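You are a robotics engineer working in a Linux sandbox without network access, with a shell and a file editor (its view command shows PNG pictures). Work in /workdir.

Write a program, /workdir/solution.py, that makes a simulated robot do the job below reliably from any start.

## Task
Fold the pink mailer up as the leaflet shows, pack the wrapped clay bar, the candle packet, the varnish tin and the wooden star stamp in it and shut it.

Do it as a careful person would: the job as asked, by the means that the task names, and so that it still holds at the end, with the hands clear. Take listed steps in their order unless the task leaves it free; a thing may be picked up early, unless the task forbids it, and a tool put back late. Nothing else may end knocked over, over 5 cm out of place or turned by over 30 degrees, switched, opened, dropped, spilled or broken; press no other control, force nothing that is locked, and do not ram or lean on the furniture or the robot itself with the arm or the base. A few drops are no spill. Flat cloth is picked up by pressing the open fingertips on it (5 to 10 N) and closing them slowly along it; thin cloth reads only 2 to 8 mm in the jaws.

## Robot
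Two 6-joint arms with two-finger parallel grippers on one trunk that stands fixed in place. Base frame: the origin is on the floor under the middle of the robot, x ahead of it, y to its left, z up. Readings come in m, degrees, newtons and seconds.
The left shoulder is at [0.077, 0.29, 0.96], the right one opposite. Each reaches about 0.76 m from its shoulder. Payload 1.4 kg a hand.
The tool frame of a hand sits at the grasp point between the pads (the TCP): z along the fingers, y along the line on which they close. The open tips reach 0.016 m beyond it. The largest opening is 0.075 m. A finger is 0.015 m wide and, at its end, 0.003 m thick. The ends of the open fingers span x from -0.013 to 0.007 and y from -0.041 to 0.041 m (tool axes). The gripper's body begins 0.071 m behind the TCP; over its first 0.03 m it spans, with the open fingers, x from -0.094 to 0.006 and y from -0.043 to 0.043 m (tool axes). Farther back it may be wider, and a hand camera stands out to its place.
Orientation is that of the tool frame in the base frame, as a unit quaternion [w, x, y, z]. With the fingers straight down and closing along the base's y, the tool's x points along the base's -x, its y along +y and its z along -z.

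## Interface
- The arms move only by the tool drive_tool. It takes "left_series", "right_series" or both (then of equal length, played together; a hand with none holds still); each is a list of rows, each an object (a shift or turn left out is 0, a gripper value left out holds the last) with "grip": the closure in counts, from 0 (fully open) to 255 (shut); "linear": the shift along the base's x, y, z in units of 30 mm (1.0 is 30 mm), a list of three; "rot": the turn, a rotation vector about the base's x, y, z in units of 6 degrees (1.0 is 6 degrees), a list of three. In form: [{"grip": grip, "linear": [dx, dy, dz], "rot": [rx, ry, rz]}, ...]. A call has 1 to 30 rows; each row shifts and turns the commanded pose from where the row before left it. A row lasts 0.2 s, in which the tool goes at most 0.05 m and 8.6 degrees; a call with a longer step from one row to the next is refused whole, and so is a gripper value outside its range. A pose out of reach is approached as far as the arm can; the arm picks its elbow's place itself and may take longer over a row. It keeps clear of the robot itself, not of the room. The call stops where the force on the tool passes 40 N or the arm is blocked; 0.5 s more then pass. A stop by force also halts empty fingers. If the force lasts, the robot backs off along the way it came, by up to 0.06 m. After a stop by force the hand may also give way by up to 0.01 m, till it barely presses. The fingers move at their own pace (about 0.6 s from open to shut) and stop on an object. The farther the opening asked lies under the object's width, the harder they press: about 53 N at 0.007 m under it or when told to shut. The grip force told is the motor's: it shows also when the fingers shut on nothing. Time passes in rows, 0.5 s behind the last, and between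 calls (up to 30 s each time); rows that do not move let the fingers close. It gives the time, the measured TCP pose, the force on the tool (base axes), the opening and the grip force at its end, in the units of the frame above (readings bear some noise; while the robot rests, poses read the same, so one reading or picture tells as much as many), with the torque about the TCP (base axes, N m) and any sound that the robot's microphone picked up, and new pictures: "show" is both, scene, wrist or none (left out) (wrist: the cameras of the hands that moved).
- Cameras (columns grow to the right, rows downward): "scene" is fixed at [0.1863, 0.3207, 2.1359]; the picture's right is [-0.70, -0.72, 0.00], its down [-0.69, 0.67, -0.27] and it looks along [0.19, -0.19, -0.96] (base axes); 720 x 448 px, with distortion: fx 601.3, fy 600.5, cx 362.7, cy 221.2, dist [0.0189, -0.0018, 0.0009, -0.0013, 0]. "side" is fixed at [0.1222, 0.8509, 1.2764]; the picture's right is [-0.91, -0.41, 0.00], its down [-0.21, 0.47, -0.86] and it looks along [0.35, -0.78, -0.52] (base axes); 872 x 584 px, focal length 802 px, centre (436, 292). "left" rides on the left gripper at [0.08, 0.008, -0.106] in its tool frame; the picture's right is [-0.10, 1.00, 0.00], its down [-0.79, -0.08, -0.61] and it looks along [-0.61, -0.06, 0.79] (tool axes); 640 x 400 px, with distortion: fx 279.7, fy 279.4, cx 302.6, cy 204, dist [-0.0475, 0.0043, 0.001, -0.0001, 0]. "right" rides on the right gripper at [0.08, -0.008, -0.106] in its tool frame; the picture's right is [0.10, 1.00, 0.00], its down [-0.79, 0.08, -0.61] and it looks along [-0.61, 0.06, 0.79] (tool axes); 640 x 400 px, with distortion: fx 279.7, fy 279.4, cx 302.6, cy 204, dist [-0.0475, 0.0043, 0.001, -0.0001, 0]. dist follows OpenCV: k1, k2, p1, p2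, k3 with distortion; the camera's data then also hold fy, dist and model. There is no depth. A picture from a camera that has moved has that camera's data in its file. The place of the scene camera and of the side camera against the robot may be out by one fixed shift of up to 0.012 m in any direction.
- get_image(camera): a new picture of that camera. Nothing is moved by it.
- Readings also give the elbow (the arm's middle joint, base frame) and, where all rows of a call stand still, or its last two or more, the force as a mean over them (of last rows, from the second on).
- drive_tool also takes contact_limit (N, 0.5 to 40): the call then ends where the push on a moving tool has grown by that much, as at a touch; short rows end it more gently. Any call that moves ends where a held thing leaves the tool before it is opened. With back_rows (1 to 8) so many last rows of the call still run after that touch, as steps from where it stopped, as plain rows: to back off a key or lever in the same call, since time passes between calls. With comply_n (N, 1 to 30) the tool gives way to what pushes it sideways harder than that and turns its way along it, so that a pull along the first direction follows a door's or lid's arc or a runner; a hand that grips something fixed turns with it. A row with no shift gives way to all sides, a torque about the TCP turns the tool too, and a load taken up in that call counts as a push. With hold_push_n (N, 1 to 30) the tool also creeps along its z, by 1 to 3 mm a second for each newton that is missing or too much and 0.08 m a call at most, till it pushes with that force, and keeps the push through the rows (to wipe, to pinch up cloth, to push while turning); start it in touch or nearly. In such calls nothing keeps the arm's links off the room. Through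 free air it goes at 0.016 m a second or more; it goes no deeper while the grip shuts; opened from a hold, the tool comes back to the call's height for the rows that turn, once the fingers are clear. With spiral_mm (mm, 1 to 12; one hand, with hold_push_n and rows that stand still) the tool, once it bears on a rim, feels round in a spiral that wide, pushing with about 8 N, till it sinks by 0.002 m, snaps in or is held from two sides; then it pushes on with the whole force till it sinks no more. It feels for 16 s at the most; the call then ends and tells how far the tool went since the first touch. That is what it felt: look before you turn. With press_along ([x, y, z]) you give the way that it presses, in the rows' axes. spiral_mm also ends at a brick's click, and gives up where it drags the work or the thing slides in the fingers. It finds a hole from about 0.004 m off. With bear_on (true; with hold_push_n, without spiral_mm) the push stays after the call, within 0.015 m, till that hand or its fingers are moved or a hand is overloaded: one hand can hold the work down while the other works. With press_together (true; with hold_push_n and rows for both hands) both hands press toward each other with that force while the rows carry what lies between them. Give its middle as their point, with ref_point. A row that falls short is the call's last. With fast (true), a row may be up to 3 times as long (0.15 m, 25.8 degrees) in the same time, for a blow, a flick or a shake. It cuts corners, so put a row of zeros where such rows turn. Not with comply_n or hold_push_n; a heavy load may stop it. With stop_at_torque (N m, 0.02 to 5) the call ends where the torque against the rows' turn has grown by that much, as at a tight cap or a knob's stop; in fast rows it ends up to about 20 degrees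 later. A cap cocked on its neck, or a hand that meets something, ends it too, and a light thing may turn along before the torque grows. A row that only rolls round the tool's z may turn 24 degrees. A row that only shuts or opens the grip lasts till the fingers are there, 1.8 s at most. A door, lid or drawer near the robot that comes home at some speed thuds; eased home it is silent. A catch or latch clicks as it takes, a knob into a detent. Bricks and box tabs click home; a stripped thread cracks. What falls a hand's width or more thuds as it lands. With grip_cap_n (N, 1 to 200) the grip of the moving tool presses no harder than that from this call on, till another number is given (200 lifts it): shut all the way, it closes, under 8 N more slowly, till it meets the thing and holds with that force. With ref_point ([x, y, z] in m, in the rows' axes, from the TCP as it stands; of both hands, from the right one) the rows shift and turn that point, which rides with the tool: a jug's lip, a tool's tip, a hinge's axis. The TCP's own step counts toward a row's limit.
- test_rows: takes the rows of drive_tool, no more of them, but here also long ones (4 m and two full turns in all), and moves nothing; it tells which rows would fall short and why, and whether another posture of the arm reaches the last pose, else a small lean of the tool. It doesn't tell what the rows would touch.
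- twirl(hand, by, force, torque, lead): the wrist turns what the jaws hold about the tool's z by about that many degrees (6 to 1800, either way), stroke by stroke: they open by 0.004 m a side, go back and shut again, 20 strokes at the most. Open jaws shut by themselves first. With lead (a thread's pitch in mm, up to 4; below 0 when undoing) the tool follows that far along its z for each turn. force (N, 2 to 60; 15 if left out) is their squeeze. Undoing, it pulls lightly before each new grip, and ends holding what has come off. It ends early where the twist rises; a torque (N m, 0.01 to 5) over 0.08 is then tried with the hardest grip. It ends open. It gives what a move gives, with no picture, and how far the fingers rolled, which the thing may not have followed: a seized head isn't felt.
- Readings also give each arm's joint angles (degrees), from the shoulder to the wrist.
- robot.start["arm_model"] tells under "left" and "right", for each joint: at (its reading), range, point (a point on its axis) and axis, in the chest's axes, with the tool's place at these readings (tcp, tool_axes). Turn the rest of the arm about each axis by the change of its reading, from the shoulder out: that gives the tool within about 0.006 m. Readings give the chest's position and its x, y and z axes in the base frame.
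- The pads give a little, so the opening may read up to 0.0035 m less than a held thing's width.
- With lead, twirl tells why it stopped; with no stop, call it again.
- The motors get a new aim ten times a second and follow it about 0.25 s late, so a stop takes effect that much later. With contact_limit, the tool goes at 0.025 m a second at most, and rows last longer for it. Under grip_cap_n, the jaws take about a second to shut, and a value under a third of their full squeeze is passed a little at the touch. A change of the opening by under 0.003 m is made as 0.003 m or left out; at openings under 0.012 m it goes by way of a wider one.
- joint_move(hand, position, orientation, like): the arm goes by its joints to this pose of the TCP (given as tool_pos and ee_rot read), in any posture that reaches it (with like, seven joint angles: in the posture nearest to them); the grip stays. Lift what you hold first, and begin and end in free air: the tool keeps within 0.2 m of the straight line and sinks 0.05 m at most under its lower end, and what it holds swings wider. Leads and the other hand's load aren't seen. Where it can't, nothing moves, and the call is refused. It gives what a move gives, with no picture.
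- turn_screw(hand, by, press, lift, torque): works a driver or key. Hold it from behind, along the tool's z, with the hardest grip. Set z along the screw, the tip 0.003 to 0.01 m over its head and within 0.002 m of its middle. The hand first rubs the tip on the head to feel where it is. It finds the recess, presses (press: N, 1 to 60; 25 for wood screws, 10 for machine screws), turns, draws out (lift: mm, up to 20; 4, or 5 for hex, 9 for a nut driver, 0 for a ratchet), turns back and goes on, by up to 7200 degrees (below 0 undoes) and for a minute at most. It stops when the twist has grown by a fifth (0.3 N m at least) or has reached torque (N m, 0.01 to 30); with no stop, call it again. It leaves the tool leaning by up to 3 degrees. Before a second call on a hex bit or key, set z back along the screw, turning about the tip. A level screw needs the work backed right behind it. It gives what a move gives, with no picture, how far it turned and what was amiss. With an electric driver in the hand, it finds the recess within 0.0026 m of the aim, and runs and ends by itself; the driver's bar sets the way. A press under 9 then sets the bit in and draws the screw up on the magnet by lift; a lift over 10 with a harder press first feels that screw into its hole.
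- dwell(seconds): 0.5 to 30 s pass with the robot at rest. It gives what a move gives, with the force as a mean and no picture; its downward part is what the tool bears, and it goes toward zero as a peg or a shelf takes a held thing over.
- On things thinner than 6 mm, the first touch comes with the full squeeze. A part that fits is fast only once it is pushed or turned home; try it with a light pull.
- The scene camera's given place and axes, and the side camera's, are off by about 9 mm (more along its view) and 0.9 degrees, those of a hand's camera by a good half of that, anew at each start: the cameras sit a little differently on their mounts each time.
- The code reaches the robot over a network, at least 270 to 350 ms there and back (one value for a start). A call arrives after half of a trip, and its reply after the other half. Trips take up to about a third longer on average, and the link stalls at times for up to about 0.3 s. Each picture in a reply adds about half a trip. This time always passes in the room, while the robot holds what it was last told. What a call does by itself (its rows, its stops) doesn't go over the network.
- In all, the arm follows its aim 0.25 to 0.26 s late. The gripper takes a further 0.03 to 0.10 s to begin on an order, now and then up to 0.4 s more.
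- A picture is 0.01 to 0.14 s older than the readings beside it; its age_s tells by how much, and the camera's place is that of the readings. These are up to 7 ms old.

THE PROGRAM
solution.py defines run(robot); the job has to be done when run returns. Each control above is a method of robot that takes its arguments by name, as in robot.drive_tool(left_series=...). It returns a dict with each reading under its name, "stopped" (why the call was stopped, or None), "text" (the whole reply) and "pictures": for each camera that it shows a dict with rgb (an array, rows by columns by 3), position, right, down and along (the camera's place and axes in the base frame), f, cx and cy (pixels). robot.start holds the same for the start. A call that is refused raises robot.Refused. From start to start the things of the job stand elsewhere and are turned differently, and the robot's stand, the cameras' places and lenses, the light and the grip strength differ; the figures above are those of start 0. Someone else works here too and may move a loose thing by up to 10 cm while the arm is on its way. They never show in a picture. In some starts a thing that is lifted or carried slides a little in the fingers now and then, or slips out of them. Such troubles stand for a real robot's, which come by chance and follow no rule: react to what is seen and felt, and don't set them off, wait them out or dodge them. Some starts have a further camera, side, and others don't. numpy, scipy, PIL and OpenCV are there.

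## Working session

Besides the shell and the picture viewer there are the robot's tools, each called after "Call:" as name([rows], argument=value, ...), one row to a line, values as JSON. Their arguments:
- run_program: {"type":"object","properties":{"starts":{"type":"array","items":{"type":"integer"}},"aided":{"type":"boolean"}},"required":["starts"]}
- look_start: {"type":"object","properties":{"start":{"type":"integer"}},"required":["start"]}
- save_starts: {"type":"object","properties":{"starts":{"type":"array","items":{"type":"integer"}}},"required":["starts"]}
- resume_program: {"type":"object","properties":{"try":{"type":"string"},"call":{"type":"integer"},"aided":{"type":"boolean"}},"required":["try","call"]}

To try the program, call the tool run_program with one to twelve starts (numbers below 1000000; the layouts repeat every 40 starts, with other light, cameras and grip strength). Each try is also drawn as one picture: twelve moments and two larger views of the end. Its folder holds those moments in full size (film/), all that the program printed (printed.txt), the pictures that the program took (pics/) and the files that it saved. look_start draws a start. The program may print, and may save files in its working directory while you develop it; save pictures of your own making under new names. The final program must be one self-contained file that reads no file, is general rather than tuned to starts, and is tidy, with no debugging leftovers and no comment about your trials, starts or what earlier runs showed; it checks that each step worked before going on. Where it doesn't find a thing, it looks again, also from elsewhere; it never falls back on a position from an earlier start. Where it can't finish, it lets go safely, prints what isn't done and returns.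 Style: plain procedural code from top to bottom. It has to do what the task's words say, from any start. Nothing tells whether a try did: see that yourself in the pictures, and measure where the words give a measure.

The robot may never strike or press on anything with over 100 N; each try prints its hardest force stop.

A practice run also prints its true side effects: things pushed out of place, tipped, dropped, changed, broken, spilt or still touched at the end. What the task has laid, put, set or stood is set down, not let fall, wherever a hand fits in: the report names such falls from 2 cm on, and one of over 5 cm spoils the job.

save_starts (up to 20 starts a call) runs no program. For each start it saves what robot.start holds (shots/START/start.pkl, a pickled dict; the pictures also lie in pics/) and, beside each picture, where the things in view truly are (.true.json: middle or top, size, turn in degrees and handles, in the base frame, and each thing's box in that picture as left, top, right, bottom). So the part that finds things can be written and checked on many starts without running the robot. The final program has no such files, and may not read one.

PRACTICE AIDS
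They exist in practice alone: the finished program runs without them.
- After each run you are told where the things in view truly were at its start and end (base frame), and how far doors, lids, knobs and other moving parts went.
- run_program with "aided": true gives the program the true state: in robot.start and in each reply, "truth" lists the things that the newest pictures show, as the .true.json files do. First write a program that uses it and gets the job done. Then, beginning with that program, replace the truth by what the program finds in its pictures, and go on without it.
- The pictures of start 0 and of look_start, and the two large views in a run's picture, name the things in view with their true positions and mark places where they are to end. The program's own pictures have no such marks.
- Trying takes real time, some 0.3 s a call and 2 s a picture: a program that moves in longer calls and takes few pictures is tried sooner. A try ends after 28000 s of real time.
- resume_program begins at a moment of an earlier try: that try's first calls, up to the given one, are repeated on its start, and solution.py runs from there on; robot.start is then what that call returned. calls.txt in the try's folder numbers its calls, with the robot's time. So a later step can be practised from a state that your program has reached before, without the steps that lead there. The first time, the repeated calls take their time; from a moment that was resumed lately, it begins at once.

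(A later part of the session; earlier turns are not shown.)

```bash
cd /workdir; cat src/a_shape.py src/b_see.py
```

```text
# ---------------------------------------------------------------- the mailer's shape

def both_halves(half):
    return np.vstack([half, np.array(half)[::-1] * [-1, 1]])


# Each panel as it lies flat: the panel that it hangs on, how far out their crease is and which way, its outline.
PANELS = {
    "floor": (None, 0.0, (0, 0), both_halves([(93.3, -56.5), (93.3, 56.5)])),
    "front": ("floor", 56.5, (0, -1), both_halves([(7, -107.5), (10.5, -115.2), (91, -115.2), (91, -56.5)])),
    "back": ("floor", 56.5, (0, 1), both_halves([(91, 56.5), (91, 115.5)])),
    "lid": ("back", 115.5, (0, 1), both_halves([(82, 115.5), (82, 225)])),
    "tuck": ("lid", 225.0, (0, 1), both_halves([(78.5, 225), (78.5, 254), (76.5, 262.5), (72, 269.8), (65, 275.2), (56, 277.4)]))}
EAR = np.array([(90, 58.7), (139.5, 58.7), (143.3, 63), (143.3, 97.5), (117.8, 111.4), (90, 113.3)])
SIDE_PANELS = {
    "front ear": ("front", 90.0, (EAR * [1, -1])[::-1]),
    "back ear": ("back", 90.0, EAR),
    "wall": ("floor", 93.3, [(93.3, -57.9), (152.3, -57.9), (152.3, 57.9), (93.3, 57.9)]),
    "top": ("{} wall", 152.3, [(152.3, -54.3), (159.1, -54.3), (159.1, 54.3), (152.3, 54.3)]),
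    "inner": ("{} top", 159.1, [(159.1, -54), (217, -50.8), (217, -41), (219.7, -38.5), (219.7, -20.5), (217, -18),
                                (217, 18), (219.7, 20.5), (219.7, 38.5), (217, 41), (217, 50.8), (159.1, 54)]),
    "wing": ("lid", 82.0, [(82, 117), (86, 117), (98.7, 122.6), (109.5, 131.2), (117.5, 140.2), (124.3, 149.3),
                           (133, 164), (133, 200.7), (82, 218)])}
PANELS.update({f"{side} {name}": (parent.format(side), crease, (-SIDE[side], 0),
                                  (np.array(outline) * [-SIDE[side], 1])[::-SIDE[side]])
               for side in HANDS for name, (parent, crease, outline) in SIDE_PANELS.items()})


def placed(box, points):
    """From the mailer's frame to the robot's; box is its x, y and turn."""
    return np.asarray(points, float) @ about_z(box[2]).T + [box[0], box[1], TABLE]


def panel_poses(box, folds):
    """For each panel, the turn and shift that take its flat outline to where it is."""
    poses = {None: (about_z(box[2]), placed(box, [0, 0, CARD / 2]))}
    for name, (parent, crease, outward, _) in PANELS.items():
        out = np.array([*outward, 0.0])
        bend = turn(folds.get(name, 0.0) * np.array([out[1], -out[0], 0.0]))
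        axes, shift = poses[parent]
        poses[name] = (axes @ bend, shift + axes @ (out - bend @ out) * crease)
    return poses


def flat(points):
    return np.c_[points, np.zeros(len(points))]


def speckle(outline, gap=14.0):
    """Points all over a panel."""
    xs, ys = (np.arange(low + gap / 2, high, gap) for low, high in zip(outline.min(0), outline.max(0)))
    inside = [(x, y) for x in xs for y in ys if cv2.pointPolygonTest(outline.astype(np.float32), (x, y), False) > 0]
    rim = [np.linspace(a, b, int(np.linalg.norm(b - a) / gap) + 2)[1:] for a, b in zip(outline, np.roll(outline, -1, 0))]
    return flat(np.vstack(rim + inside))


SPECKLES = {name: speckle(panel[3]) for name, panel in PANELS.items()}


def mailer_points(box, folds):
    poses = panel_poses(box, folds)
    return np.vstack([SPECKLES[name] @ poses[name][0].T + poses[name][1] for name in PANELS])


# ---------------------------------------------------------------- the things that go in it

# Length, width, the heights between which it is coloured, that colour, and whether it has a white label.
ITEMS = {"clay bar": (62, 40, 1, 18, (0.72, -0.7), True),
         "candle packet": (60, 30, 1, 18, (-0.68, -0.73), True),
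         "varnish tin": (39, 39, 12, 19, (-0.72, 0.7), False),
         "star stamp": (34, 34, 1, 18, (0.55, -0.83), False)}


def item_outline(name):
    half = np.array(ITEMS[name][:2]) / 2
    if name == "varnish tin":
        return half * [about_z(angle)[:2, 0] for angle in range(0, 360, 20)]
    return half * [(1, 1), (1, -1), (-1, -1), (-1, 1)]


SPECKLES.update({name: speckle(item_outline(name)) + 16 * UP for name in ITEMS})


# ---------------------------------------------------------------- getting about without touching anything

def beads(start, end, first, last, count):
    """A row of balls, each as place and radius."""
    start, end = np.r_[start, first], np.r_[end, last]
    return start + np.arange(count)[:, None] / (count - 1) * (end - start)


# In the tool's axes, from the fingertips: the gripper with its camera, and one finger at the middle.
GRIPPER = np.vstack([beads((-44, 0, -182), (-44, 0, -120), 32, 32, 3), beads((-5, 0, -150), (80, 0, -126), 9, 18, 4)]
                    + [beads((x, -30, -102), (x, 30, -102), 17, 17, 3) for x in (-80, -44, -8)])
FINGER = np.vstack([beads((0, 2, -5), (-4, 10, -72), 5, 12, 6), beads((-22, 4, -30), (-84, 9, -76), 6, 11, 5)])
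MARGINS = np.array([22.0, 25.0, 15.0, 12.0])      # to the things, the other arm, the table and the robot's body


def balls(arm, q, width):
    """The arm as balls: upper arm, forearm, wrist, gripper and fingers."""
    cal = arm["cal"]
    place, axes, p, lines = chain(arm, q + cal[:6] + sag(arm, q))
    bend = p[2] + 72 * turn(-42 * lines[2]) @ unit(p[3] - p[2])
    out = np.sign(lines[4] @ (p[4] - p[5])) * lines[4]
    hand = np.vstack([GRIPPER, FINGER + [0, width / 2, 0, 0], FINGER * [1, -1, 1, 1] - [0, width / 2, 0, 0]])
    hand[:, :3] = place + (hand[:, :3] + TIP) @ axes.T
    whole = np.vstack([beads(p[1], p[2], 42, 42, 6), beads(bend, p[3], 40, 34, 7), beads(p[3], p[4] - 40 * out, 34, 34, 3),
                       beads(p[4] + 10 * out, p[4] + 28 * out, 36, 36, 2), hand])
    whole[:, :3] = (whole[:, :3] - BASE_PIVOT) @ turn(cal[6:9]).T + BASE_PIVOT + cal[9:12]
    return whole


def surroundings(hand, apart_from=None):
    """What a hand has to keep clear of: points on the things, and the other arm as it is and as it is told to be."""
    points = [S["fixtures"]] + [placed(item, SPECKLES[name]) for name, item in S["items"].items() if name != apart_from]
    if S["box"] is not None:
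        points.append(mailer_points(S["box"], S["folds"]))
    arm = S[other(hand)]
    return cKDTree(np.vstack(points)), np.vstack([balls(arm, q, arm["width"]) for q in (arm["q"], arm["aim"])])


def clearances(arm, q, width, around):
    things, rival = around
    own = balls(arm, q, width)[4:]
    centre, radius = own[:, :3], own[:, 3]
    body = np.minimum(np.maximum(centre[:, 0] - 170, centre[:, 2] - 925), np.maximum(centre[:, 0] - 80, np.abs(centre[:, 1]) - 120))
    return np.array([(things.query(centre, distance_upper_bound=120)[0] - radius).min(),
                     (cdist(centre, rival[:, :3]) - radius[:, None] - rival[:, 3]).min(),
                     (centre[:, 2] - radius).min() - TABLE, (body - radius)[2:].min()])


def joint_steps(arm, stations, step, swing):
    """Joint angles from station to station, no further apart than that for the fingertips."""
    rows = []
    for a, b in zip(stations, stations[1:]):
        poses = [chain(arm, a + (b - a) * k)[:2] for k in (0, 0.5, 1)]
        count = 2 * max(max(np.linalg.norm(u[0] - v[0]) / step, np.linalg.norm(turn_of(u[1] @ v[1].T)) / swing)
                        for u, v in zip(poses, poses[1:]))
        rows += list(np.linspace(a, b, int(max(count, np.abs(b - a).max() / swing / 1.5)) + 2)[1:])
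    return rows


def find_route(hand, goal, width):
    """Stations between the arm's joint angles and the goal's that keep it clear, and by how much they fail to."""
    arm, around = S[hand], surroundings(hand)
    ends = [(q, chain(arm, q)[0], np.minimum(clearances(arm, q, width, around), MARGINS)) for q in (arm["q"], goal)]
    low, high = (arm["limits"] + [[4, -4], [4, -4], [16, -16], [4, -4], [4, -4], [4, -4]]).T

    def fault(vias):
        total = 0.0
        for q in joint_steps(arm, [arm["q"], *vias, goal], 30, 12)[:-1]:
            need = np.min([MARGINS] + [gaps - 4 + 0.2 * np.linalg.norm(chain(arm, q)[0] - place) for _, place, gaps in ends], 0)
            total += np.maximum(need - clearances(arm, q, width, around), 0).sum()
        return total

    def drawn_back(q, back, up):
        place, axes = chain(arm, q)[:2]
        return np.clip(solve(arm, place - back * axes[:, 2] + up * UP, axes, q)[0], low, high)
    best, chance = (fault([]), []), np.random.default_rng(0)
    shifts = [(60, 40), (0, 90), (110, 0), (60, 120)]
    for attempt in range(200):
        if best[0] < 3:
            break
        if attempt < len(shifts):
            vias = [drawn_back(q, *shifts[attempt]) for q in (arm["q"], goal)]
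            vias.insert(1, np.mean(vias, 0))
        else:
            vias = np.array(best[1] or np.linspace(arm["q"], goal, 5)[1:-1])
            nudge = chance.normal(size=6) * chance.choice([5, 12, 25])
            vias = list(np.clip(vias + np.outer(chance.random(3) < 0.6, nudge), low, high))
        best = min(best, (fault(vias), vias), key=lambda route: route[0])
    return best[1], best[0]


def travel(hand, way, show=None):
    """Take a hand to a waypoint through free air."""
    arm = S[hand]
    goal, room = joints_for(arm, way["tip"], way["axes"])
    width = arm["width"] if way["width"] is None else way["width"]
    vias, fault = find_route(hand, goal, max(width, arm["width"])) if room >= 0 else ([], np.inf)
    insist(fault <= 40, "there is no clear way for the " + hand + " arm")
    rows = joint_steps(arm, [arm["q"], *vias, goal], 45, 8) + [goal] * (2 if show else 1)
    send({hand: [aim_for(arm, q, np.zeros(6), width) for q in rows]}, show)


def is_free(hand, way, around, margin=8.0):
    """Whether the arm reaches a waypoint with room to spare, and without touching anything there."""
    q, room = joints_for(S[hand], way["tip"], way["axes"])
    return room > 5 and (clearances(S[hand], q, way["width"], around) > [margin, 15, -4, 6]).all()


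def back_off():
    """Set down what is carried, let go of the card, and take both hands out of it."""
    near = [hand for hand in HANDS if clearances(S[hand], S[hand]["q"], S[hand]["width"], surroundings(hand))[[0, 2]].min() < 40
            or S[hand]["width"] < 5 and opening(hand) > 0.9]
    for hand in HANDS:
        with suppress(Setback):
            if hand not in near:
                stand_aside(hand)
    for hand in near:
        with suppress(Setback):
            if S["load"] and opening(hand) > 20 and S[hand]["width"] == 0:
                drive(hand, to(np.r_[tip_meant(hand)[0][:2], TABLE + S["load"][1][2] + CARD]), step=6, rest=2)
            drive(hand, to(), rest=1)
        with suppress(Setback):
            S[hand]["width"] = np.clip(opening(hand) + 12, 36, OPEN)
            send({hand: [S[hand]["sent"] + (S[hand]["width"],)] * 4}, grip_cap_n=200)
    S.update(holder=None, load=None)
    for (back, up), hand in product(((45, 0), (25, 25), (0, 30), (45, 0)), near[:]):
        with suppress(Setback):
            if hand in near:
                tip, axes = tip_meant(hand)
                clear = -back * axes[:, 2] + up * UP
                drive(hand, [to(tip + 1.6 * clear), to(tip + 2 * clear + 30 * UP)], step=12)
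                near.remove(hand)


# ---------------------------------------------------------------- cameras

def view_of(name, picture):
    """A picture with its lens, and the best known place and axes of its camera."""
    view = dict(name=name, rgb=picture["rgb"], lens=np.array(picture.get("dist", [0.0] * 5)),
                focus=np.array([picture["f"], picture.get("fy", picture["f"])]),
                centre=np.array([picture["cx"], picture["cy"]]))
    if name in HANDS:
        view["q"] = read_joints(name)
        view["pose"] = camera_pose(S[name], view["q"])
    else:
        view["pose"] = S["scene"] or (
            np.array(picture["position"]) * 1000, square_up(np.c_[picture["right"], picture["down"], picture["along"]]))
    view["hidden"] = hidden_by_arms(view)
    return with_colours(view)


def with_colours(view):
    smooth = cv2.GaussianBlur(view["rgb"].astype(np.float32), (0, 0), 0.7) + 3
    smooth *= table_colour(view, smooth) ** -1 * 128
    red, green, blue = np.moveaxis(smooth, 2, 0)
    view.update(pink=red - green, grey=smooth.mean(2), tint=np.log(np.dstack([red, blue]) / green[..., None]))
    clear = (view["grey"] > 60) & (view["tint"][..., 0] < 0.13) & (view["hidden"] == 0)
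    view["pinkness"] = is_pink(view).astype(np.float32) - clear     # 0 on what may hide the mailer
    view["near pink"] = cv2.dilate(is_pink(view).astype(np.uint8), np.ones((3, 3)))
    return view


def hidden_by_arms(view):
    mask = np.zeros(view["rgb"].shape[:2], np.uint8)
    for hand in HANDS:
        for *centre, radius in balls(S[hand], read_joints(hand), S["reply"][hand + "_width"] * 1000) if hand != view["name"] else []:
            ahead = (centre - view["pose"][0]) @ view["pose"][1]
            if ahead[2] > max(40, 0.5 * np.hypot(*ahead[:2])):
                cv2.circle(mask, project(view, centre).astype(int).tolist(), int((radius + 12) * view["focus"][0] / ahead[2]), 1, -1)
    return mask


def table_colour(view, rgb):
    """The usual colour of the bare table in a picture; all colours are taken relative to it."""
    spots = np.mgrid[300:640:8, -520:520:8, TABLE:TABLE + 1].reshape(3, -1).T
    pixels = project(view, spots)[None]
    colours = sample(rgb, pixels)[0][sample(view["hidden"], pixels, 1)[0] == 0]
    red, green = colours[:, 0], colours[:, 1]
    plain = (colours.min(1) > 45) & (red < 1.3 * green)
    for chosen in (plain & (red < 251) & (green > 0.6 * np.percentile(np.r_[green, 0], 80)), plain):
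        if chosen.sum() > 30:
            return np.median(colours[chosen], 0)
    return np.full(3, 128, np.float32)


def look(name):
    return view_of(name, call("get_image", camera=name)["pictures"][name])


def project(view, points, pose=None):
    place, axes = pose or view["pose"]
    c = (np.asarray(points, float) - place) @ axes
    depth = np.maximum(c[..., 2], 1.0)
    x, y = c[..., 0] / depth, c[..., 1] / depth
    k1, k2, p1, p2 = view["lens"][:4]
    r = np.minimum(x * x + y * y, 4.0)
    k = 1 + k1 * r + k2 * r * r
    return np.stack([x * k + 2 * p1 * x * y + p2 * (r + 2 * x * x),
                     y * k + p1 * (r + 2 * y * y) + 2 * p2 * x * y], -1) * view["focus"] + view["centre"]


def sample(image, pixels, outside=0.0):
    pixels = np.asarray(pixels, np.float32)
    return cv2.remap(image, pixels[..., 0], pixels[..., 1], cv2.INTER_LINEAR, borderValue=(outside,) * 3)


def fit(errors, x, rounds=3, soft=1.0, plain=0):
    """Least squares that ignores outliers, except among the last `plain` errors; gives x and its covariance."""
    x = np.array(x, float)
    for _ in range(rounds):
        now = errors(x)
        slopes = np.array([errors(x + 0.01 * e) - now for e in np.eye(len(x))]).T / 0.01
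        step = np.zeros(len(x))
        for widen in (4, 2, 1, 1):
            weight = 1 / np.sqrt(1 + ((now + slopes @ step) / soft / widen) ** 2)
            weight[len(now) - plain:] = 1
            weighted = slopes * weight[:, None]
            normal = weighted.T @ weighted + 1e-9 * np.eye(len(x))
            step = -np.linalg.solve(normal, weighted.T @ (now * weight))
        x += step
    return x, np.linalg.inv(normal)


# ---------------------------------------------------------------- the mailer in a picture

def along_edges(corners, gap=4.0):
    """Points along the longer sides of a polygon, and the side's direction at each."""
    points, ways = [], []
    for a, b in zip(corners, np.roll(corners, -1, 0)):
        length = np.linalg.norm(b - a)
        if length >= 7:
            count, way = max(1, int((length - 3) / gap)), (b - a) / length
            points += [a + way * (1.5 + (i + 0.5) * (length - 3) / count) for i in range(count)]
            ways += [way] * count
    return flat(points), flat(ways)


RIMS = {name: along_edges(panel[3]) for name, panel in PANELS.items()}


def rims(poses, eye):
    """Points along the edges of all panels, on the faces that are turned to the eye, and the edges' directions."""
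    points, ways = [], []
    for name, (rim, way) in RIMS.items():
        axes, shift = poses[name]
        face = np.clip(8 * axes[:, 2] @ unit(eye - shift - axes @ rim[0]), -1, 1) * CARD / 2
        points.append((rim + face * UP) @ axes.T + shift)
        ways.append(way @ axes.T)
    return np.vstack(points), np.vstack(ways)


def draw(poses, shape, to_pixels):
    """The mailer's silhouette."""
    mask = np.zeros(shape, np.uint8)
    for name, panel in PANELS.items():
        corners = to_pixels(flat(panel[3]) @ poses[name][0].T + poses[name][1]).clip(-4000, 4000)
        cv2.fillPoly(mask, [np.round(corners * 8).astype(np.int32)], 1, shift=3)
    return mask


def silhouette(view, poses, pose=None):
    return draw(poses, view["grey"].shape, lambda points: project(view, points, pose))


def meet_edges(view, poses, pose, reach):
    """For the points of the rims that lie on the silhouette: the nearest step from pink to not pink across it."""
    points, ways = rims(poses, pose[0])
    pixels = project(view, points, pose)
    way = project(view, points + ways, pose) - pixels
    across = np.c_[way[:, 1], -way[:, 0]] / (np.linalg.norm(way, axis=1)[:, None] + 1e-9)
    ahead = (points - pose[0]) @ pose[1]
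    slack = 1.5 + 1.5 * view["focus"][0] / np.maximum(ahead[:, 2], 50)
    cover = sample(silhouette(view, poses, pose), pixels + np.array([-1, 1])[:, None, None] * slack[:, None] * across).astype(int)
    index = np.nonzero((cover[0] != cover[1]) & (np.hypot(ahead[:, 0], ahead[:, 1]) < 1.6 * ahead[:, 2]))[0]
    if len(index) == 0:
        return index, pixels[index], across[index]
    pixels, across = pixels[index], (across * (cover[0] - cover[1])[:, None])[index]
    offsets = np.arange(-reach - 4, reach + 4.01, 0.5)
    line = pixels[:, None] + offsets[None, :, None] * across[:, None]
    pink, grey = sample(view["pink"], line), sample(view["grey"], line)
    drop = pink[:, 6:-10] - pink[:, 10:-6]
    clean = (pink[:, 2:-14] > 11) & (pink[:, 14:-2] < 0.45 * pink[:, 2:-14]) & (grey[:, 16:] > 0.42 * grey[:, :-16])
    for beyond in (4, 6.5):     # the card's cut edge is grey too
        clean &= sample(view["near pink"], line[:, 8:-8] + beyond * across[:, None]) == 0
    offsets = offsets[8:-8]
    score = np.where(clean, drop, 0) * (1 - 0.3 * np.abs(offsets) / reach)
    best, rows = np.clip(score.argmax(1), 1, len(offsets) - 2), np.arange(len(index))
    a, b, c = drop[rows, best - 1], drop[rows, best], drop[rows, best + 1]
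    found = pixels + (offsets[best] + 0.5 * np.clip(0.5 * (a - c) / np.minimum(a - 2 * b + c, -1e-3), -1, 1))[:, None] * across
    good = (score[rows, best] > 4.5) & ((found > 4) & (found < np.array(view["pink"].shape[::-1]) - 5)).all(1)
    good &= sample(view["hidden"], found[None])[0] == 0
    return index[good], found[good], across[good]


def misses(view, points, met, pose=None):
    index, found, across = met
    return ((project(view, points[index], pose) - found) * across).sum(1)


def fit_camera(view, box, reaches, spread):
    """Turn and shift a camera till the flat blank fits its picture; gives the pose and the edges met, or None."""
    poses, (place, axes), x = panel_poses(box, {}), view["pose"], np.zeros(6)
    points = rims(poses, place)[0]
    for reach in reaches:
        met = meet_edges(view, poses, (place + x[3:], turn(x[:3]) @ axes), reach)
        if len(met[0]) < 30:
            return None

        def errors(x):
            return np.r_[misses(view, points, met, (place + x[3:], turn(x[:3]) @ axes)), x / spread * reach / 2]
        x = fit(errors, x, 1, max(0.4, reach / 6), 6)[0]
    close = np.abs(errors(x)[:-6]) < 1
    if close.sum() < max(60, 0.7 * len(close)):
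        return None
    return (place + x[3:], turn(x[:3]) @ axes), tuple(part[close] for part in met)


SLACK = {"lid": 4.0, "tuck": 5.0, "left wall": 4.0, "right wall": 4.0}      # how far a crease may be from where it is thought to be


def pixel_size(view, box):
    return np.linalg.norm(placed(box, [0, 0, 30]) - view["pose"][0]) / view["focus"][0]


def fit_mailer(views, box, folds, reaches=(20, 13, 8, 5, 3.5), doubtful=()):
    """Move the mailer and its bent creases till its outline fits the pictures; gives both, or None."""
    guess = np.r_[box, list(folds.values())]
    x, spread = guess, np.r_[40, 40, 20, [SLACK.get(name, 3.0) * (2 if name in doubtful else 1) for name in folds]]
    sizes = [pixel_size(view, box) for view in views]
    for reach in reaches:
        poses = panel_poses(x[:3], dict(zip(folds, x[3:])))
        met = [meet_edges(view, poses, view["pose"], max(2, round(reach / size))) for view, size in zip(views, sizes)]
        if sum(len(edges[0]) for edges in met) < 40:
            return None

        def errors(x):
            poses = panel_poses(x[:3], dict(zip(folds, x[3:])))
            return np.concatenate([misses(view, rims(poses, view["pose"][0])[0], edges) * size / (0.8 + 0.25 * size)
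                                   for view, edges, size in zip(views, met, sizes)] + [4 * (x - guess) / spread])
        x = fit(errors, x, 1, max(0.8, reach / 6), len(x))[0]
    return (x[:3], dict(zip(folds, x[3:]))) if (np.abs(errors(x)[:-len(x)]) < 2).mean() > 0.6 else None


def from_above(view, image, gap, height, outside=0.0):
    """The table as a map: rows run along x and columns along y."""
    xs, ys = np.arange(-50, 1000, gap), np.arange(-800, 800, gap)
    grid = np.stack(np.meshgrid(xs, ys, [TABLE + height], indexing="ij"), -1)[:, :, 0]
    return sample(image.astype(np.float32), project(view, grid), outside), xs, ys


def is_pink(view):
    red, blue = np.moveaxis(view["tint"], 2, 0)
    return (red > 0.17) & (blue > -0.15 - 0.1 * red) & (blue < 0.75 * red) & (view["grey"] > 35)


def is_table(view):
    return (np.abs(view["tint"]).max(2) < 0.085) & (view["grey"] > 70) & (view["grey"] < 175)


def search_mailer(view, folds, near, turns, gap=6.0):
    """The pose in which the mailer best covers what is pink, among those turned so far from a given one."""
    pink, xs, ys = from_above(view, view["pinkness"], gap, 0)
    half, eye, best = int(330 / gap), view["pose"][0], (-np.inf, None)
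    pink = cv2.copyMakeBorder(pink, half, half, half, half, cv2.BORDER_CONSTANT)

    def shadow(points):
        cast = eye + (points - eye) * (eye[2] - TABLE) / np.maximum(eye[2] - points[:, 2:], 20)
        return (cast[:, :2] - near[:2])[:, ::-1] / gap + half
    for angle in near[2] + np.array(turns):
        shape = draw(panel_poses([*near[:2], angle], folds), (2 * half + 1,) * 2, shadow).astype(np.float32)
        match = cv2.matchTemplate(pink, shape - 0.3 * cv2.dilate(shape, np.ones((7, 7))), cv2.TM_CCORR)
        i, j = np.unravel_index(match.argmax(), match.shape)
        best = max(best, (match[i, j], (xs[i], ys[j], wrap(angle))))
    return np.array(best[1], float)


def disagreement(views, box, folds):
    """The area of table that the mailer would cover in this state, less the pink that it would."""
    poses = panel_poses(box, folds)
    return -np.mean([view["pinkness"][silhouette(view, poses) > 0].sum() * pixel_size(view, box) ** 2 for view in views])


def side_parts(side):
    return [side + " wall", side + " top", side + " inner"]


ROLLED = [(90, 90, 90), (50, 45, 65), (48, 40, 20), (44, 0, 0)]       # a side wall that is locked, or has sprung back


def try_creases(views, box, folds, names):
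    """Try these creases at all their angles, and keep what fits clearly better than what is expected."""
    sides = [side for side in HANDS if side + " inner" in names]
    trials = [[{name: angle} for angle in range(-66 if name == "lid" else -6, 130, 6)] for name in names if name.split()[0] not in sides]
    folds = {**dict.fromkeys(names, 0.0), **folds}
    for states in trials + [[dict(zip(side_parts(side), angles)) for angles in ROLLED] for side in sides]:
        best = min([{}, *states], key=lambda state: disagreement(views, box, {**folds, **state})
                   + 3 * max([abs(angle - folds[name]) for name, angle in state.items()], default=0))
        folds = {**folds, **best}
    return folds
```

```bash
cd /workdir; cat src/b_things.py src/c_survey.py src/c_things.py
```

```text
# ---------------------------------------------------------------- the table and what is on it

GRID = 5.0


def chart(views, test, darkest=0):
    """The share of the pictures in which each place on the table passes a test, and whether any shows it."""
    shown = [(view["hidden"] == 0) & (view["grey"] > darkest) for view in views]
    votes = sum(from_above(view, np.dstack([test(view) & valid, valid]), GRID, 0)[0] for view, valid in zip(views, shown))
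    return votes[..., 0] / np.maximum(votes[..., 1], 0.5), votes[..., 1] > 0.5


def cells(points):
    """Column and row in a chart."""
    return np.round((np.asarray(points)[..., 1::-1] + [800, 50]) / GRID).astype(np.int32)


def places(mask):
    return np.argwhere(mask) * GRID - [50, 800]


def footprint(box, margin, folds=None):
    mask = draw(panel_poses(box, folds or {}), (int(1050 / GRID), int(1600 / GRID)), cells)
    return cv2.distanceTransform(1 - mask, cv2.DIST_L2, 5) * GRID <= margin


def find_table(views, box):
    """Note the table's near edge, and how much bare table there is about each place."""
    share, seen = chart(views, is_table)
    blank = footprint(box, 12)
    middle = slice(*cells([[0, box[1] - 450], [0, box[1] + 450]])[:, 0].clip(0))
    counted = (seen & ~blank)[:, middle]
    rows = (share[:, middle] * counted).sum(1) / np.maximum(counted.sum(1), 20)
    near = max(range(*cells([[130, 0], [placed(box, [0, 55, 0])[0] - 40, 0]])[:, 1]), key=lambda i: rows[i:i + 10].mean() ** 3 - rows[i - 4:i].mean() ** 3)
    S["edge"] = near * GRID - 50
    bare = cv2.medianBlur(((chart(views, is_table, 70)[0] > 0.5) | blank).astype(np.uint8), 5)
    for item in S["items"].values():
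        cv2.circle(bare, cells(item).tolist(), int(60 / GRID), 1, -1)
    bare[:near] = 0
    S["bare"] = cv2.distanceTransform(bare, cv2.DIST_L2, 5) * GRID


def find_leaflet(view, box):
    """Note where the leaflet stands, by the lowest of its pink drawings; False where they are not seen."""
    pink = (chart([view], is_pink)[0] > 0.6) & ~footprint(box, 12)
    points = places(cv2.morphologyEx(pink.astype(np.uint8), cv2.MORPH_OPEN, np.ones((3, 3))))
    points = points[(points[:, 0] > box[0] + 100) & (np.abs(points[:, 1] - box[1]) < 500)]
    if len(points) < 150:
        return False
    cream = np.log(view["grey"]) - 2 * view["tint"][..., 1]
    lines, feet = np.mgrid[-4:5:8, -180:181:10, 0:1].reshape(3, 2, -1).transpose(1, 2, 0), []
    for angle in range(-20, 21):
        depth, across = (points @ about_z(angle)[:2, :2]).T
        across = across[depth < depth.min() + 70]
        feet += [(*about_z(angle)[:2, :2] @ [depth.min() - gap, (across.min() + across.max()) / 2], angle) for gap in range(6, 36, 4)]
    S["leaflet"] = np.array(max(feet, key=lambda foot: np.diff(sample(cream, project(view, placed(foot, lines))), axis=0).clip(-0.3, 0.3).sum()))
    S["fixtures"] = placed(S["leaflet"], [(0.45 * way, y, 0.89 * way) for way in range(0, 321, 20) for y in range(-220, 221, 20)])
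    return True


COMPASS = np.array([about_z(angle)[:2, 0] for angle in range(0, 360, 15)])


def on_level(view, pixel, height):
    """The point at a height over the table that a pixel shows."""
    ideal = cv2.undistortPoints(np.array([[(pixel - view["centre"]) / view["focus"]]], float), np.eye(3), view["lens"])[0, 0]
    place, sight = view["pose"][0], view["pose"][1] @ np.r_[ideal, 1]
    return place + sight * (TABLE + height - place[2]) / min(sight[2], -1e-3)


def hulls_of(mask):
    joined = cv2.morphologyEx(mask.astype(np.uint8), cv2.MORPH_CLOSE, np.ones((5, 5)))
    hulls = [cv2.convexHull(contour)[:, 0] for contour in cv2.findContours(joined, cv2.RETR_EXTERNAL, cv2.CHAIN_APPROX_SIMPLE)[0]]
    return [hull for hull in hulls if cv2.contourArea(hull) > 50]


def find_item(view, name, near, within, floor=0.0, upright=True):
    """The pose of a thing that the picture shows whole, no further than that from a place; or None.

    One that need not be upright is known by its colour and rough size alone."""
    tint, labelled = np.array(ITEMS[name][4]), ITEMS[name][5]
    strength = view["tint"] @ tint * (view["grey"] > 22)
    strength *= strength > 0.85 * np.linalg.norm(view["tint"], axis=2)
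    patches = [(hull, coloured) for coloured in (strength > 0.12, strength > 0.24) for hull in hulls_of(coloured)]
    shape, best = np.vstack([flat(item_outline(name)) + (floor + z) * UP for z in ITEMS[name][2:4]]), (np.inf, None)
    for hull, coloured in patches:
        middle = on_level(view, (hull.min(0) + hull.max(0)) / 2, floor + 12)
        on_leaflet = cdist(np.linspace(view["pose"][0], middle, 120), S["fixtures"]).min() < 16
        if np.linalg.norm(middle[:2] - near[:2]) > within or middle[0] < 120 or on_leaflet:
            continue
        expected = cv2.contourArea(cv2.convexHull(project(view, placed([*middle[:2], 0], shape)).astype(np.float32)))
        filled = coloured[cv2.fillConvexPoly(np.zeros_like(view["hidden"]), hull, 1) > 0].mean()
        if upright:
            likely = 0.5 < cv2.contourArea(hull) / expected < 1.8 and (filled < 0.9 if labelled else filled > 0.7)
        else:
            likely = 0.4 < cv2.contourArea(hull) / expected < 1.5 and all(
                np.linalg.norm(item[:2] - middle[:2]) > 18 for known, item in S["items"].items() if known != name)
        if not likely:
            continue
        spans = (hull @ COMPASS.T).max(0) + 0.3
        pixel = np.linalg.norm(middle - view["pose"][0]) / view["focus"][0]

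        def errors(x):
            return np.r_[(project(view, placed(x, shape)) @ COMPASS.T).max(0) + x[3] - spans, 2 * x[3], 0.003 * x[2]]
        start = min(([*middle[:2], angle, 0] for angle in range(-90, 90, 15)), key=lambda x: np.square(errors(x)).sum())
        x = fit(errors, start, 4, 1.0, 2)[0]
        misfit = np.sqrt(np.mean(errors(x) ** 2)) / (0.7 + 1.0 / pixel)
        if misfit < (1 if upright else 5):
            best = min(best, (misfit + np.linalg.norm(x[:2] - near[:2]) / 500, x[:3]), key=lambda found: found[0])
    return best[1]


# ---------------------------------------------------------------- calibration

FINGER_CORNERS = np.array([[6.3, -39.0, 15.8], [6.3, 39.0, 15.8]])
FLAT_RIM = rims(panel_poses((0, 0, 0), {}), [0, 0, 1e5])[0] - TABLE * UP


def find_fingertip(grey, guess):
    """The peak of the dark finger near a pixel."""
    left, top = int(guess[0]) - 40, int(guess[1]) - 45
    patch = cv2.resize(grey[top:top + 95, left:left + 80], None, fx=4, fy=4)
    dark, light = np.percentile(patch, 6), np.percentile(patch, 65)
    count, labels, stats, _ = cv2.connectedComponentsWithStats((patch < (dark + light) / 2).astype(np.uint8))
    if count < 2 or light < 1.5 * dark:
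        return None
    finger = 1 + np.argmax(stats[1:, cv2.CC_STAT_AREA])
    peak = stats[finger, cv2.CC_STAT_TOP]
    columns = np.nonzero(labels[peak + 4:peak + 12] == finger)[1]
    if peak < 2 or not 3 < len(columns) / 32 < 12:
        return None
    return np.array([left + (columns.mean() + 0.5) / 4 - 0.5, top + (peak + 1) / 4 - 0.5])


def mounted(arm, cal):
    return arm["mount"][0] + cal[15:18], turn(cal[12:15]) @ arm["mount"][1]


def find_fingertips(hand, views):
    """The open fingertips' pixels; the brightest of several pictures has a clean background."""
    grey = np.max([view["grey"] for view in views], 0)
    tips = [find_fingertip(grey, guess) for guess in project(views[0], FINGER_CORNERS, S[hand]["mount"])]
    return None if tips[0] is None or tips[1] is None else np.array(tips)


def without_picture(view):
    return {key: view[key] for key in ("name", "q", "lens", "focus", "centre")}


def off_by(view, met, box, cal=None):
    """By how many pixels the flat blank's edges miss those that a hand's camera met."""
    return misses(view, placed(box, FLAT_RIM), met, camera_pose(S[view["name"]], view["q"], cal))


def calibrate(sightings, box):
    """Fit both arms' errors and the flat blank's pose to the edges that the hands' cameras met.

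    Sightings from before the blank was last moved count with the pose that it had then."""
    def errors(x):
        parts, cals = [], dict(zip(HANDS, (x[:18], x[18:36])))
        for view, met, then in S["sightings"] + sightings:
            parts.append(off_by(view, met, x[36:] if then is None else then, cals[view["name"]]) * np.sqrt(12 / len(met[0])))
        for hand, (view, pixels) in S["fingertips"].items():
            parts.append((project(view, FINGER_CORNERS, mounted(S[hand], cals[hand])) - pixels).ravel() / 0.4)
        return np.concatenate(parts + [x[:18] / CAL_SPREAD, x[18:36] / CAL_SPREAD])
    x = fit(errors, np.r_[S["left"]["cal"], S["right"]["cal"], box], 2, 2.0, 36 + 4 * len(S["fingertips"]))[0]
    S["left"]["cal"], S["right"]["cal"] = x[:18], x[18:36]
    return x[36:]


# ---------------------------------------------------------------- looking about

# For the left hand: heading off the arm's own, pitch, roll, and the camera's distance from what it looks at.
SURVEY = [(95, -22, -12, 300), (55, 8, 10, 240), (15, 28, -20, 210), (-10, 15, 22, 200),
          (-30, 40, 0, 200), (-65, 20, 20, 210), (-100, -15, 12, 260)]
OVERVIEWS = [(-15, 5, 0, 330), (-40, 0, 0, 360), (15, -5, 0, 360)]
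INSIDE_VIEWS = [(-50, -15, 0, 215), (-50, -22, 0, 240)]
DOWN_VIEWS = [(-30, -25, 0, 300), (-30, -12, 0, 300)]
LOW_VIEWS = [(-65, 22, 0, 320), (-50, 18, 0, 320), (-35, 15, 0, 320)]


def stand_aside(*hands):
    for hand in hands:
        travel(hand, to(np.array([260.0, 470.0 * SIDE[hand], 980.0]), attitude(-10 * SIDE[hand], 15)))


def viewpoint(hand, target, heading, pitch, roll, distance):
    """A waypoint from which the hand's camera sees the target, or None."""
    arm, around = S[hand], surroundings(hand)
    axes = attitude(bearing(target - arm["point"][0]) + heading * SIDE[hand], pitch, roll * SIDE[hand])
    tip = target - distance * axes @ arm["mount"][1][:, 2] - axes @ (arm["mount"][0] - TIP)
    tip[2] = max(tip[2], TABLE + 55)
    tip[0] += max(0, 260 - (tip + axes @ (arm["mount"][0] - TIP))[0])
    for inward in (0, 40, 80):
        way = to(tip + inward * unit(np.r_[arm["point"][0][:2] - tip[:2], 0]), axes, OPEN, free=True)
        if is_free(hand, way, around, 20):
            return way
    return None


def glance(hand, way):
    """Move a hand and take its camera's picture there."""
    drive(hand, way, rest=1)
    for _ in range(4):
        before = read_joints(hand)
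        drive(hand, to(), show="wrist")
        if np.abs(read_joints(hand) - before).max() < 0.12:
            break
    learn_friction(hand)
    return view_of(hand, S["reply"]["pictures"][hand]) if hand in S["reply"]["pictures"] else look(hand)


def overviews(hand, target, stances=OVERVIEWS):
    """Pictures of a place from a hand's camera, one after the other, each from elsewhere."""
    for stance in stances:
        way = viewpoint(hand, target, *stance)
        if way is not None:
            yield glance(hand, way)


def blank_in(view):
    """The flat blank's pose by one picture alone, or None."""
    seen = fit_mailer([view], search_mailer(view, {}, np.array([400.0, 0.0, 0.0]), range(-180, 180, 5)), {}, (30, 20, 12, 8, 5))
    return seen and seen[0]


def find_blank():
    """A first rough idea of where the blank lies and the leaflet stands."""
    for view in chained([look("scene")], *(overviews(hand, np.array([450.0, 0.0, TABLE])) for hand in HANDS)):
        S["box"] = blank_in(view)
        if S["box"] is not None:
            return find_leaflet(view, S["box"])
    raise Setback("the mailer is not in sight")


def survey():
    """Look at the flat blank from many sides, to learn its pose and the errors of the arms and cameras."""
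    sightings, views, scenes, box = [], [], [], S["box"]
    before = blank_in(look("scene"))
    calibrate([], box)
    for hand in HANDS:
        own = []
        for stance in SURVEY:
            way = viewpoint(hand, placed(box, [0, 40, 0]), *stance)
            if way is None:
                continue
            own.append(glance(hand, way))
            known = sum(view["name"] == hand for view, _, _ in S["sightings"] + sightings)
            spread = np.array([2, 2, 2, 6, 6, 6]) if known > 1 else np.array([5, 5, 5, 20, 20, 20])
            seen = fit_camera(own[-1], box, (30, 20, 12, 6, 3, 3), spread)
            if seen is None and not known:
                guess = search_mailer(own[-1], {}, box, range(-15, 20, 5))
                seen = fit_camera(own[-1], guess, (30, 20, 12, 6, 3, 3), spread)
                box = guess if seen else box
            if seen:
                sightings.append((own[-1], seen[1], None))
                box = calibrate(sightings, box)
        pixels = find_fingertips(hand, own) if own else None
        if pixels is not None:
            S["fingertips"][hand] = (without_picture(own[0]), pixels)
        scenes.append(look("scene"))
        stand_aside(hand)
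        views += own
    sightings = [(view, met, None) for view, met, _ in sightings if np.mean(off_by(view, met, box) ** 2) < 2.5 ** 2]
    for hand in HANDS:
        insist(sum(view["name"] == hand for view, _, _ in S["sightings"] + sightings) > 3, "the " + hand + " camera does not find the blank")
    box = calibrate(sightings, box)
    scene = look("scene")
    after = blank_in(scene)
    insist(before is None or after is None or np.linalg.norm(after[:2] - before[:2]) < 4, "the blank has been moved")
    S["box"] = box
    S["sightings"] += [(without_picture(view), met, box) for view, met, _ in sightings]
    for view in views:
        view["pose"] = camera_pose(S[view["name"]], view["q"])
    if after is not None:
        scene["pose"] = (scene["pose"][0] + np.r_[box[:2] - after[:2], 0], scene["pose"][1])
    seen = fit_camera(scene, box, (20, 12, 6, 3, 3), np.array([1.0, 1.0, 1.0, 15, 15, 15]))
    insist(seen, "the scene camera does not find the blank")
    S["scene"] = seen[0]
    note('survey', sightings)
    return [dict(view, pose=S["scene"]) for view in [scene] + scenes] + views


def recognise(views, doubtful, turns, seek):
    """The mailer's pose and folds by these pictures, the scene camera's first; or None."""
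    box, folds = search_mailer(views[0], S["folds"], S["box"], turns), S["folds"]
    if disagreement(views, S["box"], folds) < disagreement(views, box, folds) + 1000:
        box = S["box"]
    for _ in range(seek * (2 if "back" in doubtful else 1)):
        box = (fit_mailer(views, box, folds, (20, 12), doubtful) or [box])[0]
        folds = try_creases(views, box, folds, doubtful)
    return fit_mailer(views, box, folds, doubtful=doubtful)


def inspect(hand, *doubtful, stances=OVERVIEWS, seek=True):
    """Find the mailer's pose anew with a free hand's camera and the scene camera, and the angles of the doubtful creases.

    These are sought over their whole range, or else only near where they are thought to be."""
    turns = range(-30, 35, 5)
    for view in overviews(hand, placed(S["box"], [0, 30, 40]), stances):
        views = [look("scene"), view]
        seen = recognise(views, doubtful, turns, seek)
        seen = note('inspect', views, doubtful, seen)
        if seen:
            S["box"] = seen[0]
            S["folds"].update({name: seen[1][name] for name in doubtful})
            return views
        turns = range(-180, 180, 6)
    raise Setback("the mailer is not as it was left")


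def check_unmoved():
    views, folds = [look("scene")], S["folds"]
    best = search_mailer(views[0], folds, S["box"], range(-30, 35, 10))
    note('unmoved', disagreement(views, S["box"], folds) - disagreement(views, best, folds), best)
    insist(np.linalg.norm(best[:2] - S["box"][:2]) < 25 and abs(wrap(best[2] - S["box"][2])) < 15
           or disagreement(views, S["box"], folds) < disagreement(views, best, folds) + 3000, "the mailer has been moved")


# ---------------------------------------------------------------- carrying the things

CARRY = 34.0        # just high enough to pass over the others
# Where each thing lies in the mailer, clear of the lid's wings, and the hand's pitch that fits between the walls there.
PACKED = {"clay bar": (-27, 24, 23), "candle packet": (-27, -25, 17), "varnish tin": (39, 24, 23), "star stamp": (39, -25, 17)}


def in_mailer(points):
    return (np.asarray(points)[..., :2] - S["box"][:2]) @ about_z(S["box"][2])[:2, :2]


def floor_under(item):
    return CARD * (np.abs(in_mailer(item)) < [90, 56]).all()


def is_packed(name):
    return (np.abs(in_mailer(placed(S["items"][name], flat(item_outline(name)))) - [0, 4]) < [69, 55]).all()


def look_for(name, views=None):
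    """Find a thing in the pictures at hand, or else with the hands' cameras, wherever it has got to."""
    near = S["items"].get(name, S["box"])
    targets = [placed(near, [0, 0, 0])] + [np.array([x, y, TABLE]) for x in (380, 600) for y in (330, -330)]
    searches = [overviews("left" if target[1] > 0 else "right", target) for target in targets]
    tried, inside = [], name in S["items"] and floor_under(near)
    if inside:
        nearer_first = HANDS if near[1] > S["box"][1] else HANDS[::-1]
        searches[:0] = [overviews(hand, placed(S["box"], [0, 0, 0]), INSIDE_VIEWS) for hand in nearer_first]
    for view in chained(views or [look("scene")], *searches):
        item = find_item(view, name, near, 130 if inside and len(tried) < 3 else 560)
        if item is not None:
            S["items"][name] = item
            return
        tried += [find_item(view, name, near, 450, upright=False)] if name in S["items"] else []
    tried = np.reshape([item for item in tried if item is not None], (-1, 3))
    agreeing = (cdist(tried[:, :2], tried[:, :2]) < 12).sum(1)
    insist(agreeing.max(initial=0) > 1, "the " + name + " is not in sight")
    S["items"][name] = tried[agreeing.argmax()]


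def span_of(name, item, heading):
    """How wide a thing is between the pads of a hand with this heading."""
    outline = item_outline(name) @ about_z(item[2] - heading)[:2, :2].T
    rim = np.linspace(outline, np.roll(outline, 1, 0), 40).reshape(-1, 2)
    return np.ptp(rim[np.abs(rim[:, 0]) < 8, 1])


def around_item(name, item, heading, pitch, lift=0.0, back=0.0):
    """A waypoint with the open jaws on either side of a thing, or so far above and back from there."""
    axes, slant = attitude(heading, pitch), np.sin(np.radians(pitch))
    tip = placed([*item[:2], heading], [5 * slant, 0, floor_under(item) + 7 + 4 * abs(slant) + lift])
    return to(tip - back * axes[:, 2], axes, min(span_of(name, item, heading) + (14 if floor_under(item) else 28), OPEN), free=back > 0)


def grips(name, item, for_packing):
    """The ways to take a thing, best first, each as hand, heading and pitch."""
    oblong, options = ITEMS[name][0] > ITEMS[name][1], []
    turns = range(0, 360, 15) if name == "varnish tin" else (90, 270) if for_packing and oblong else range(0, 360, 90)
    skews, pitches = ([0], [PACKED[name][2]]) if for_packing else ([0, -20, 20, -40, 40], [20, 5, 35, -12, 44, 52, -28])
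    for hand, quarter, skew, pitch in product(HANDS, turns, skews, pitches):
        heading, way = item[2] + quarter + skew, item[:2] - S[hand]["point"][0][:2]
        off = abs(wrap(heading - bearing(way)))
        if off < 112 and np.linalg.norm(way) < 720 and (span := span_of(name, item, heading)) < 64:
            options.append((off / 60 + abs(pitch - 20) / 25 + abs(skew) / 10 + (span > 50)
                            + abs(item[1] - 300 * SIDE[hand]) / 100, hand, heading, pitch))
    around = {hand: surroundings(hand, name) for hand in HANDS}
    for _, hand, heading, pitch in sorted(options):
        if all(is_free(hand, around_item(name, item, heading, pitch, *off), around[hand], -4 if floor_under(item) else 3)
               for off in ((0, 0), (CARRY, 0), (35, 45))):
            yield hand, heading, pitch


def pick_up(name, plan):
    """Look closely at a thing and grip it as the plan says; gives the hand and what the plan gave."""
    for attempt in range(4):
        hand, heading, pitch, goal = plan(name)
        expected = S["items"][name]
        view = glance(hand, around_item(name, expected, heading, pitch, 35, 45))
        item = find_item(view, name, expected, 130, floor_under(expected), attempt < 2)
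        item = note('item', name, hand, item)
        if item is None:
            stand_aside(hand)
            look_for(name)
            continue
        S["items"][name] = item
        alike = {"varnish tin": 1e-6, "star stamp": 90}.get(name, 180)
        twist = (item[2] - expected[2] + alike / 2) % alike - alike / 2
        if np.linalg.norm(item[:2] - expected[:2]) < 20 and abs(twist) < 15:
            break
    else:
        raise Setback("the " + name + " is not where it was seen")
    way, span = around_item(name, item, heading + twist, pitch), span_of(name, item, heading + twist)
    drive(hand, to(way["tip"] + 22 * UP, way["axes"], way["width"]), step=12, rest=1)
    drive(hand, to(way["tip"] - 0.7 * astray(hand) * [1, 1, 0]), step=6, rest=2)
    rep('down', hand)
    insist(astray(hand)[2] < 7, "a finger has landed on the " + name)
    drive(hand, to(width=min(span + 8, OPEN)), rest=1)
    drive(hand, to(width=0), rest=7, grip_cap_n=15)
    rep('grip', hand)
    insist(opening(hand) > ITEMS[name][1] - 6, "the jaws have missed the " + name)
    from_item = (tip_now(hand)[0] - placed(item, [0, 0, floor_under(item)])) @ about_z(heading + twist)
    S["load"] = (name, from_item * [1, 0, 1], pitch, wrap(item[2] - heading - twist), opening(hand))
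    return hand, goal


def bearing_load(goal, lift, **manner):
    """A waypoint with the gripped thing so far above a place, given with the hand's heading."""
    _, from_item, pitch, _, _ = S["load"]
    return to(placed(goal, from_item + lift * UP), attitude(goal[2], pitch), **manner)


def carry(hand, way, lift=CARRY):
    name, _, _, _, width = S["load"]
    drive(hand, [to(tip_meant(hand)[0] + lift * UP, step=12)] + way, step=22, rest=1)
    rep('carried', hand)
    insist(opening(hand) > width - 12, "the " + name + " has slipped out of the jaws")


def set_down(hand, goal):
    """Lower the gripped thing till it rests; where it meets something on the way, try a little to either side."""
    name, _, _, twist, width = S["load"]
    drift, aside = np.r_[0.7 * astray(hand)[:2], 0], about_z(goal[2])[:, 0] * np.sign(in_mailer(goal)[1])
    for goal in goal + np.outer([0, 9, -9, 0], aside):
        drive(hand, [bearing_load(goal - drift, floor_under(goal) + lift, push=-push * UP, step=step)
                     for lift, push, step in ((24, 0, 6), (6, 0, 6), (-1, 2, 3))], rest=2)
        rep('set', hand)
        if astray(hand)[2] < 9:
            break
        drive(hand, to(tip_meant(hand)[0] + 28 * UP), step=8)
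    else:
        raise Setback("the " + name + " does not come to rest")
    drive(hand, to(), rest=1)
    drive(hand, to(width=min(width + 11, OPEN)), rest=3, grip_cap_n=200)
    S["load"] = None
    drive(hand, to(tip_meant(hand)[0] + 85 * UP), step=12)
    S["items"][name] = goal + [0, 0, twist]


def plan_parking(name):
    """A grip on a thing, and a bare place out of the way to which it can be carried and taken again from."""
    item = S["items"][name]
    spots = places((S["bare"] > 62) & (S["out of the way"] > 48))
    spots = spots[(spots % 20 == [10, 0]).all(1)]
    for neighbour in set(S["items"]) - {name}:
        spots = spots[np.linalg.norm(spots - S["items"][neighbour][:2], axis=1) > 100]
    for hand, heading, pitch in islice(grips(name, item, False), 12):
        shoulder, around = S[hand]["point"][0][:2], surroundings(hand, name)
        best = np.array([np.clip(340 + 3 * pitch, S["edge"] + 60, 480), 380 * SIDE[hand]])
        for spot in sorted(spots, key=lambda p: np.linalg.norm(p - best) + 0.3 * np.linalg.norm(p - item[:2]))[:120:3]:
            for swing in wrap(bearing(spot - shoulder) - heading) + np.array([45, -45, 0]):
                change = np.r_[spot - item[:2], swing]
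                stages = (around_item(name, item + k * change, heading + k * swing, pitch, lift)
                          for k, lift in [(1, 0), (1, 85)] + [(k, CARRY) for k in np.arange(0.1, 1, 0.1)])
                if abs(swing) < 170 and all(is_free(hand, way, around, 3) for way in stages) and any(grips(name, item + change, True)):
                    return hand, heading, pitch, np.r_[spot, heading + swing]
    raise Setback("there is no way to move the " + name)


def park(name):
    hand, goal = pick_up(name, plan_parking)
    carry(hand, [bearing_load(goal, CARRY), bearing_load(goal, 26, step=8)])
    set_down(hand, goal)
    look_for(name, [look(hand)])
    note('item', name, hand, S["items"][name])


def plan_packing(name):
    grip = next(grips(name, S["items"][name], True), None)
    insist(grip, "the " + name + " cannot be gripped as it lies")
    return *grip, np.r_[placed(S["box"], [*PACKED[name][:2], 0])[:2], S["box"][2] + 90]


def put_in(name):
    """Carry a thing low to the side of the box, over its wall and to its place; see that the box is still there."""
    hand, goal = pick_up(name, plan_packing)
    gate = [np.r_[placed(S["box"], [-SIDE[hand] * x, -10, 0])[:2], goal[2]] for x in (215, 145)]
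    if floor_under(S["items"][name]):
        carry(hand, [bearing_load(goal, 30, step=10)])
    else:
        carry(hand, [bearing_load(gate[0], CARRY + 4)])
        check_unmoved()
        carry(hand, [bearing_load(gate[1], 80), bearing_load(goal, 80), bearing_load(goal, 30, step=10)], 0)
    set_down(hand, goal)
```

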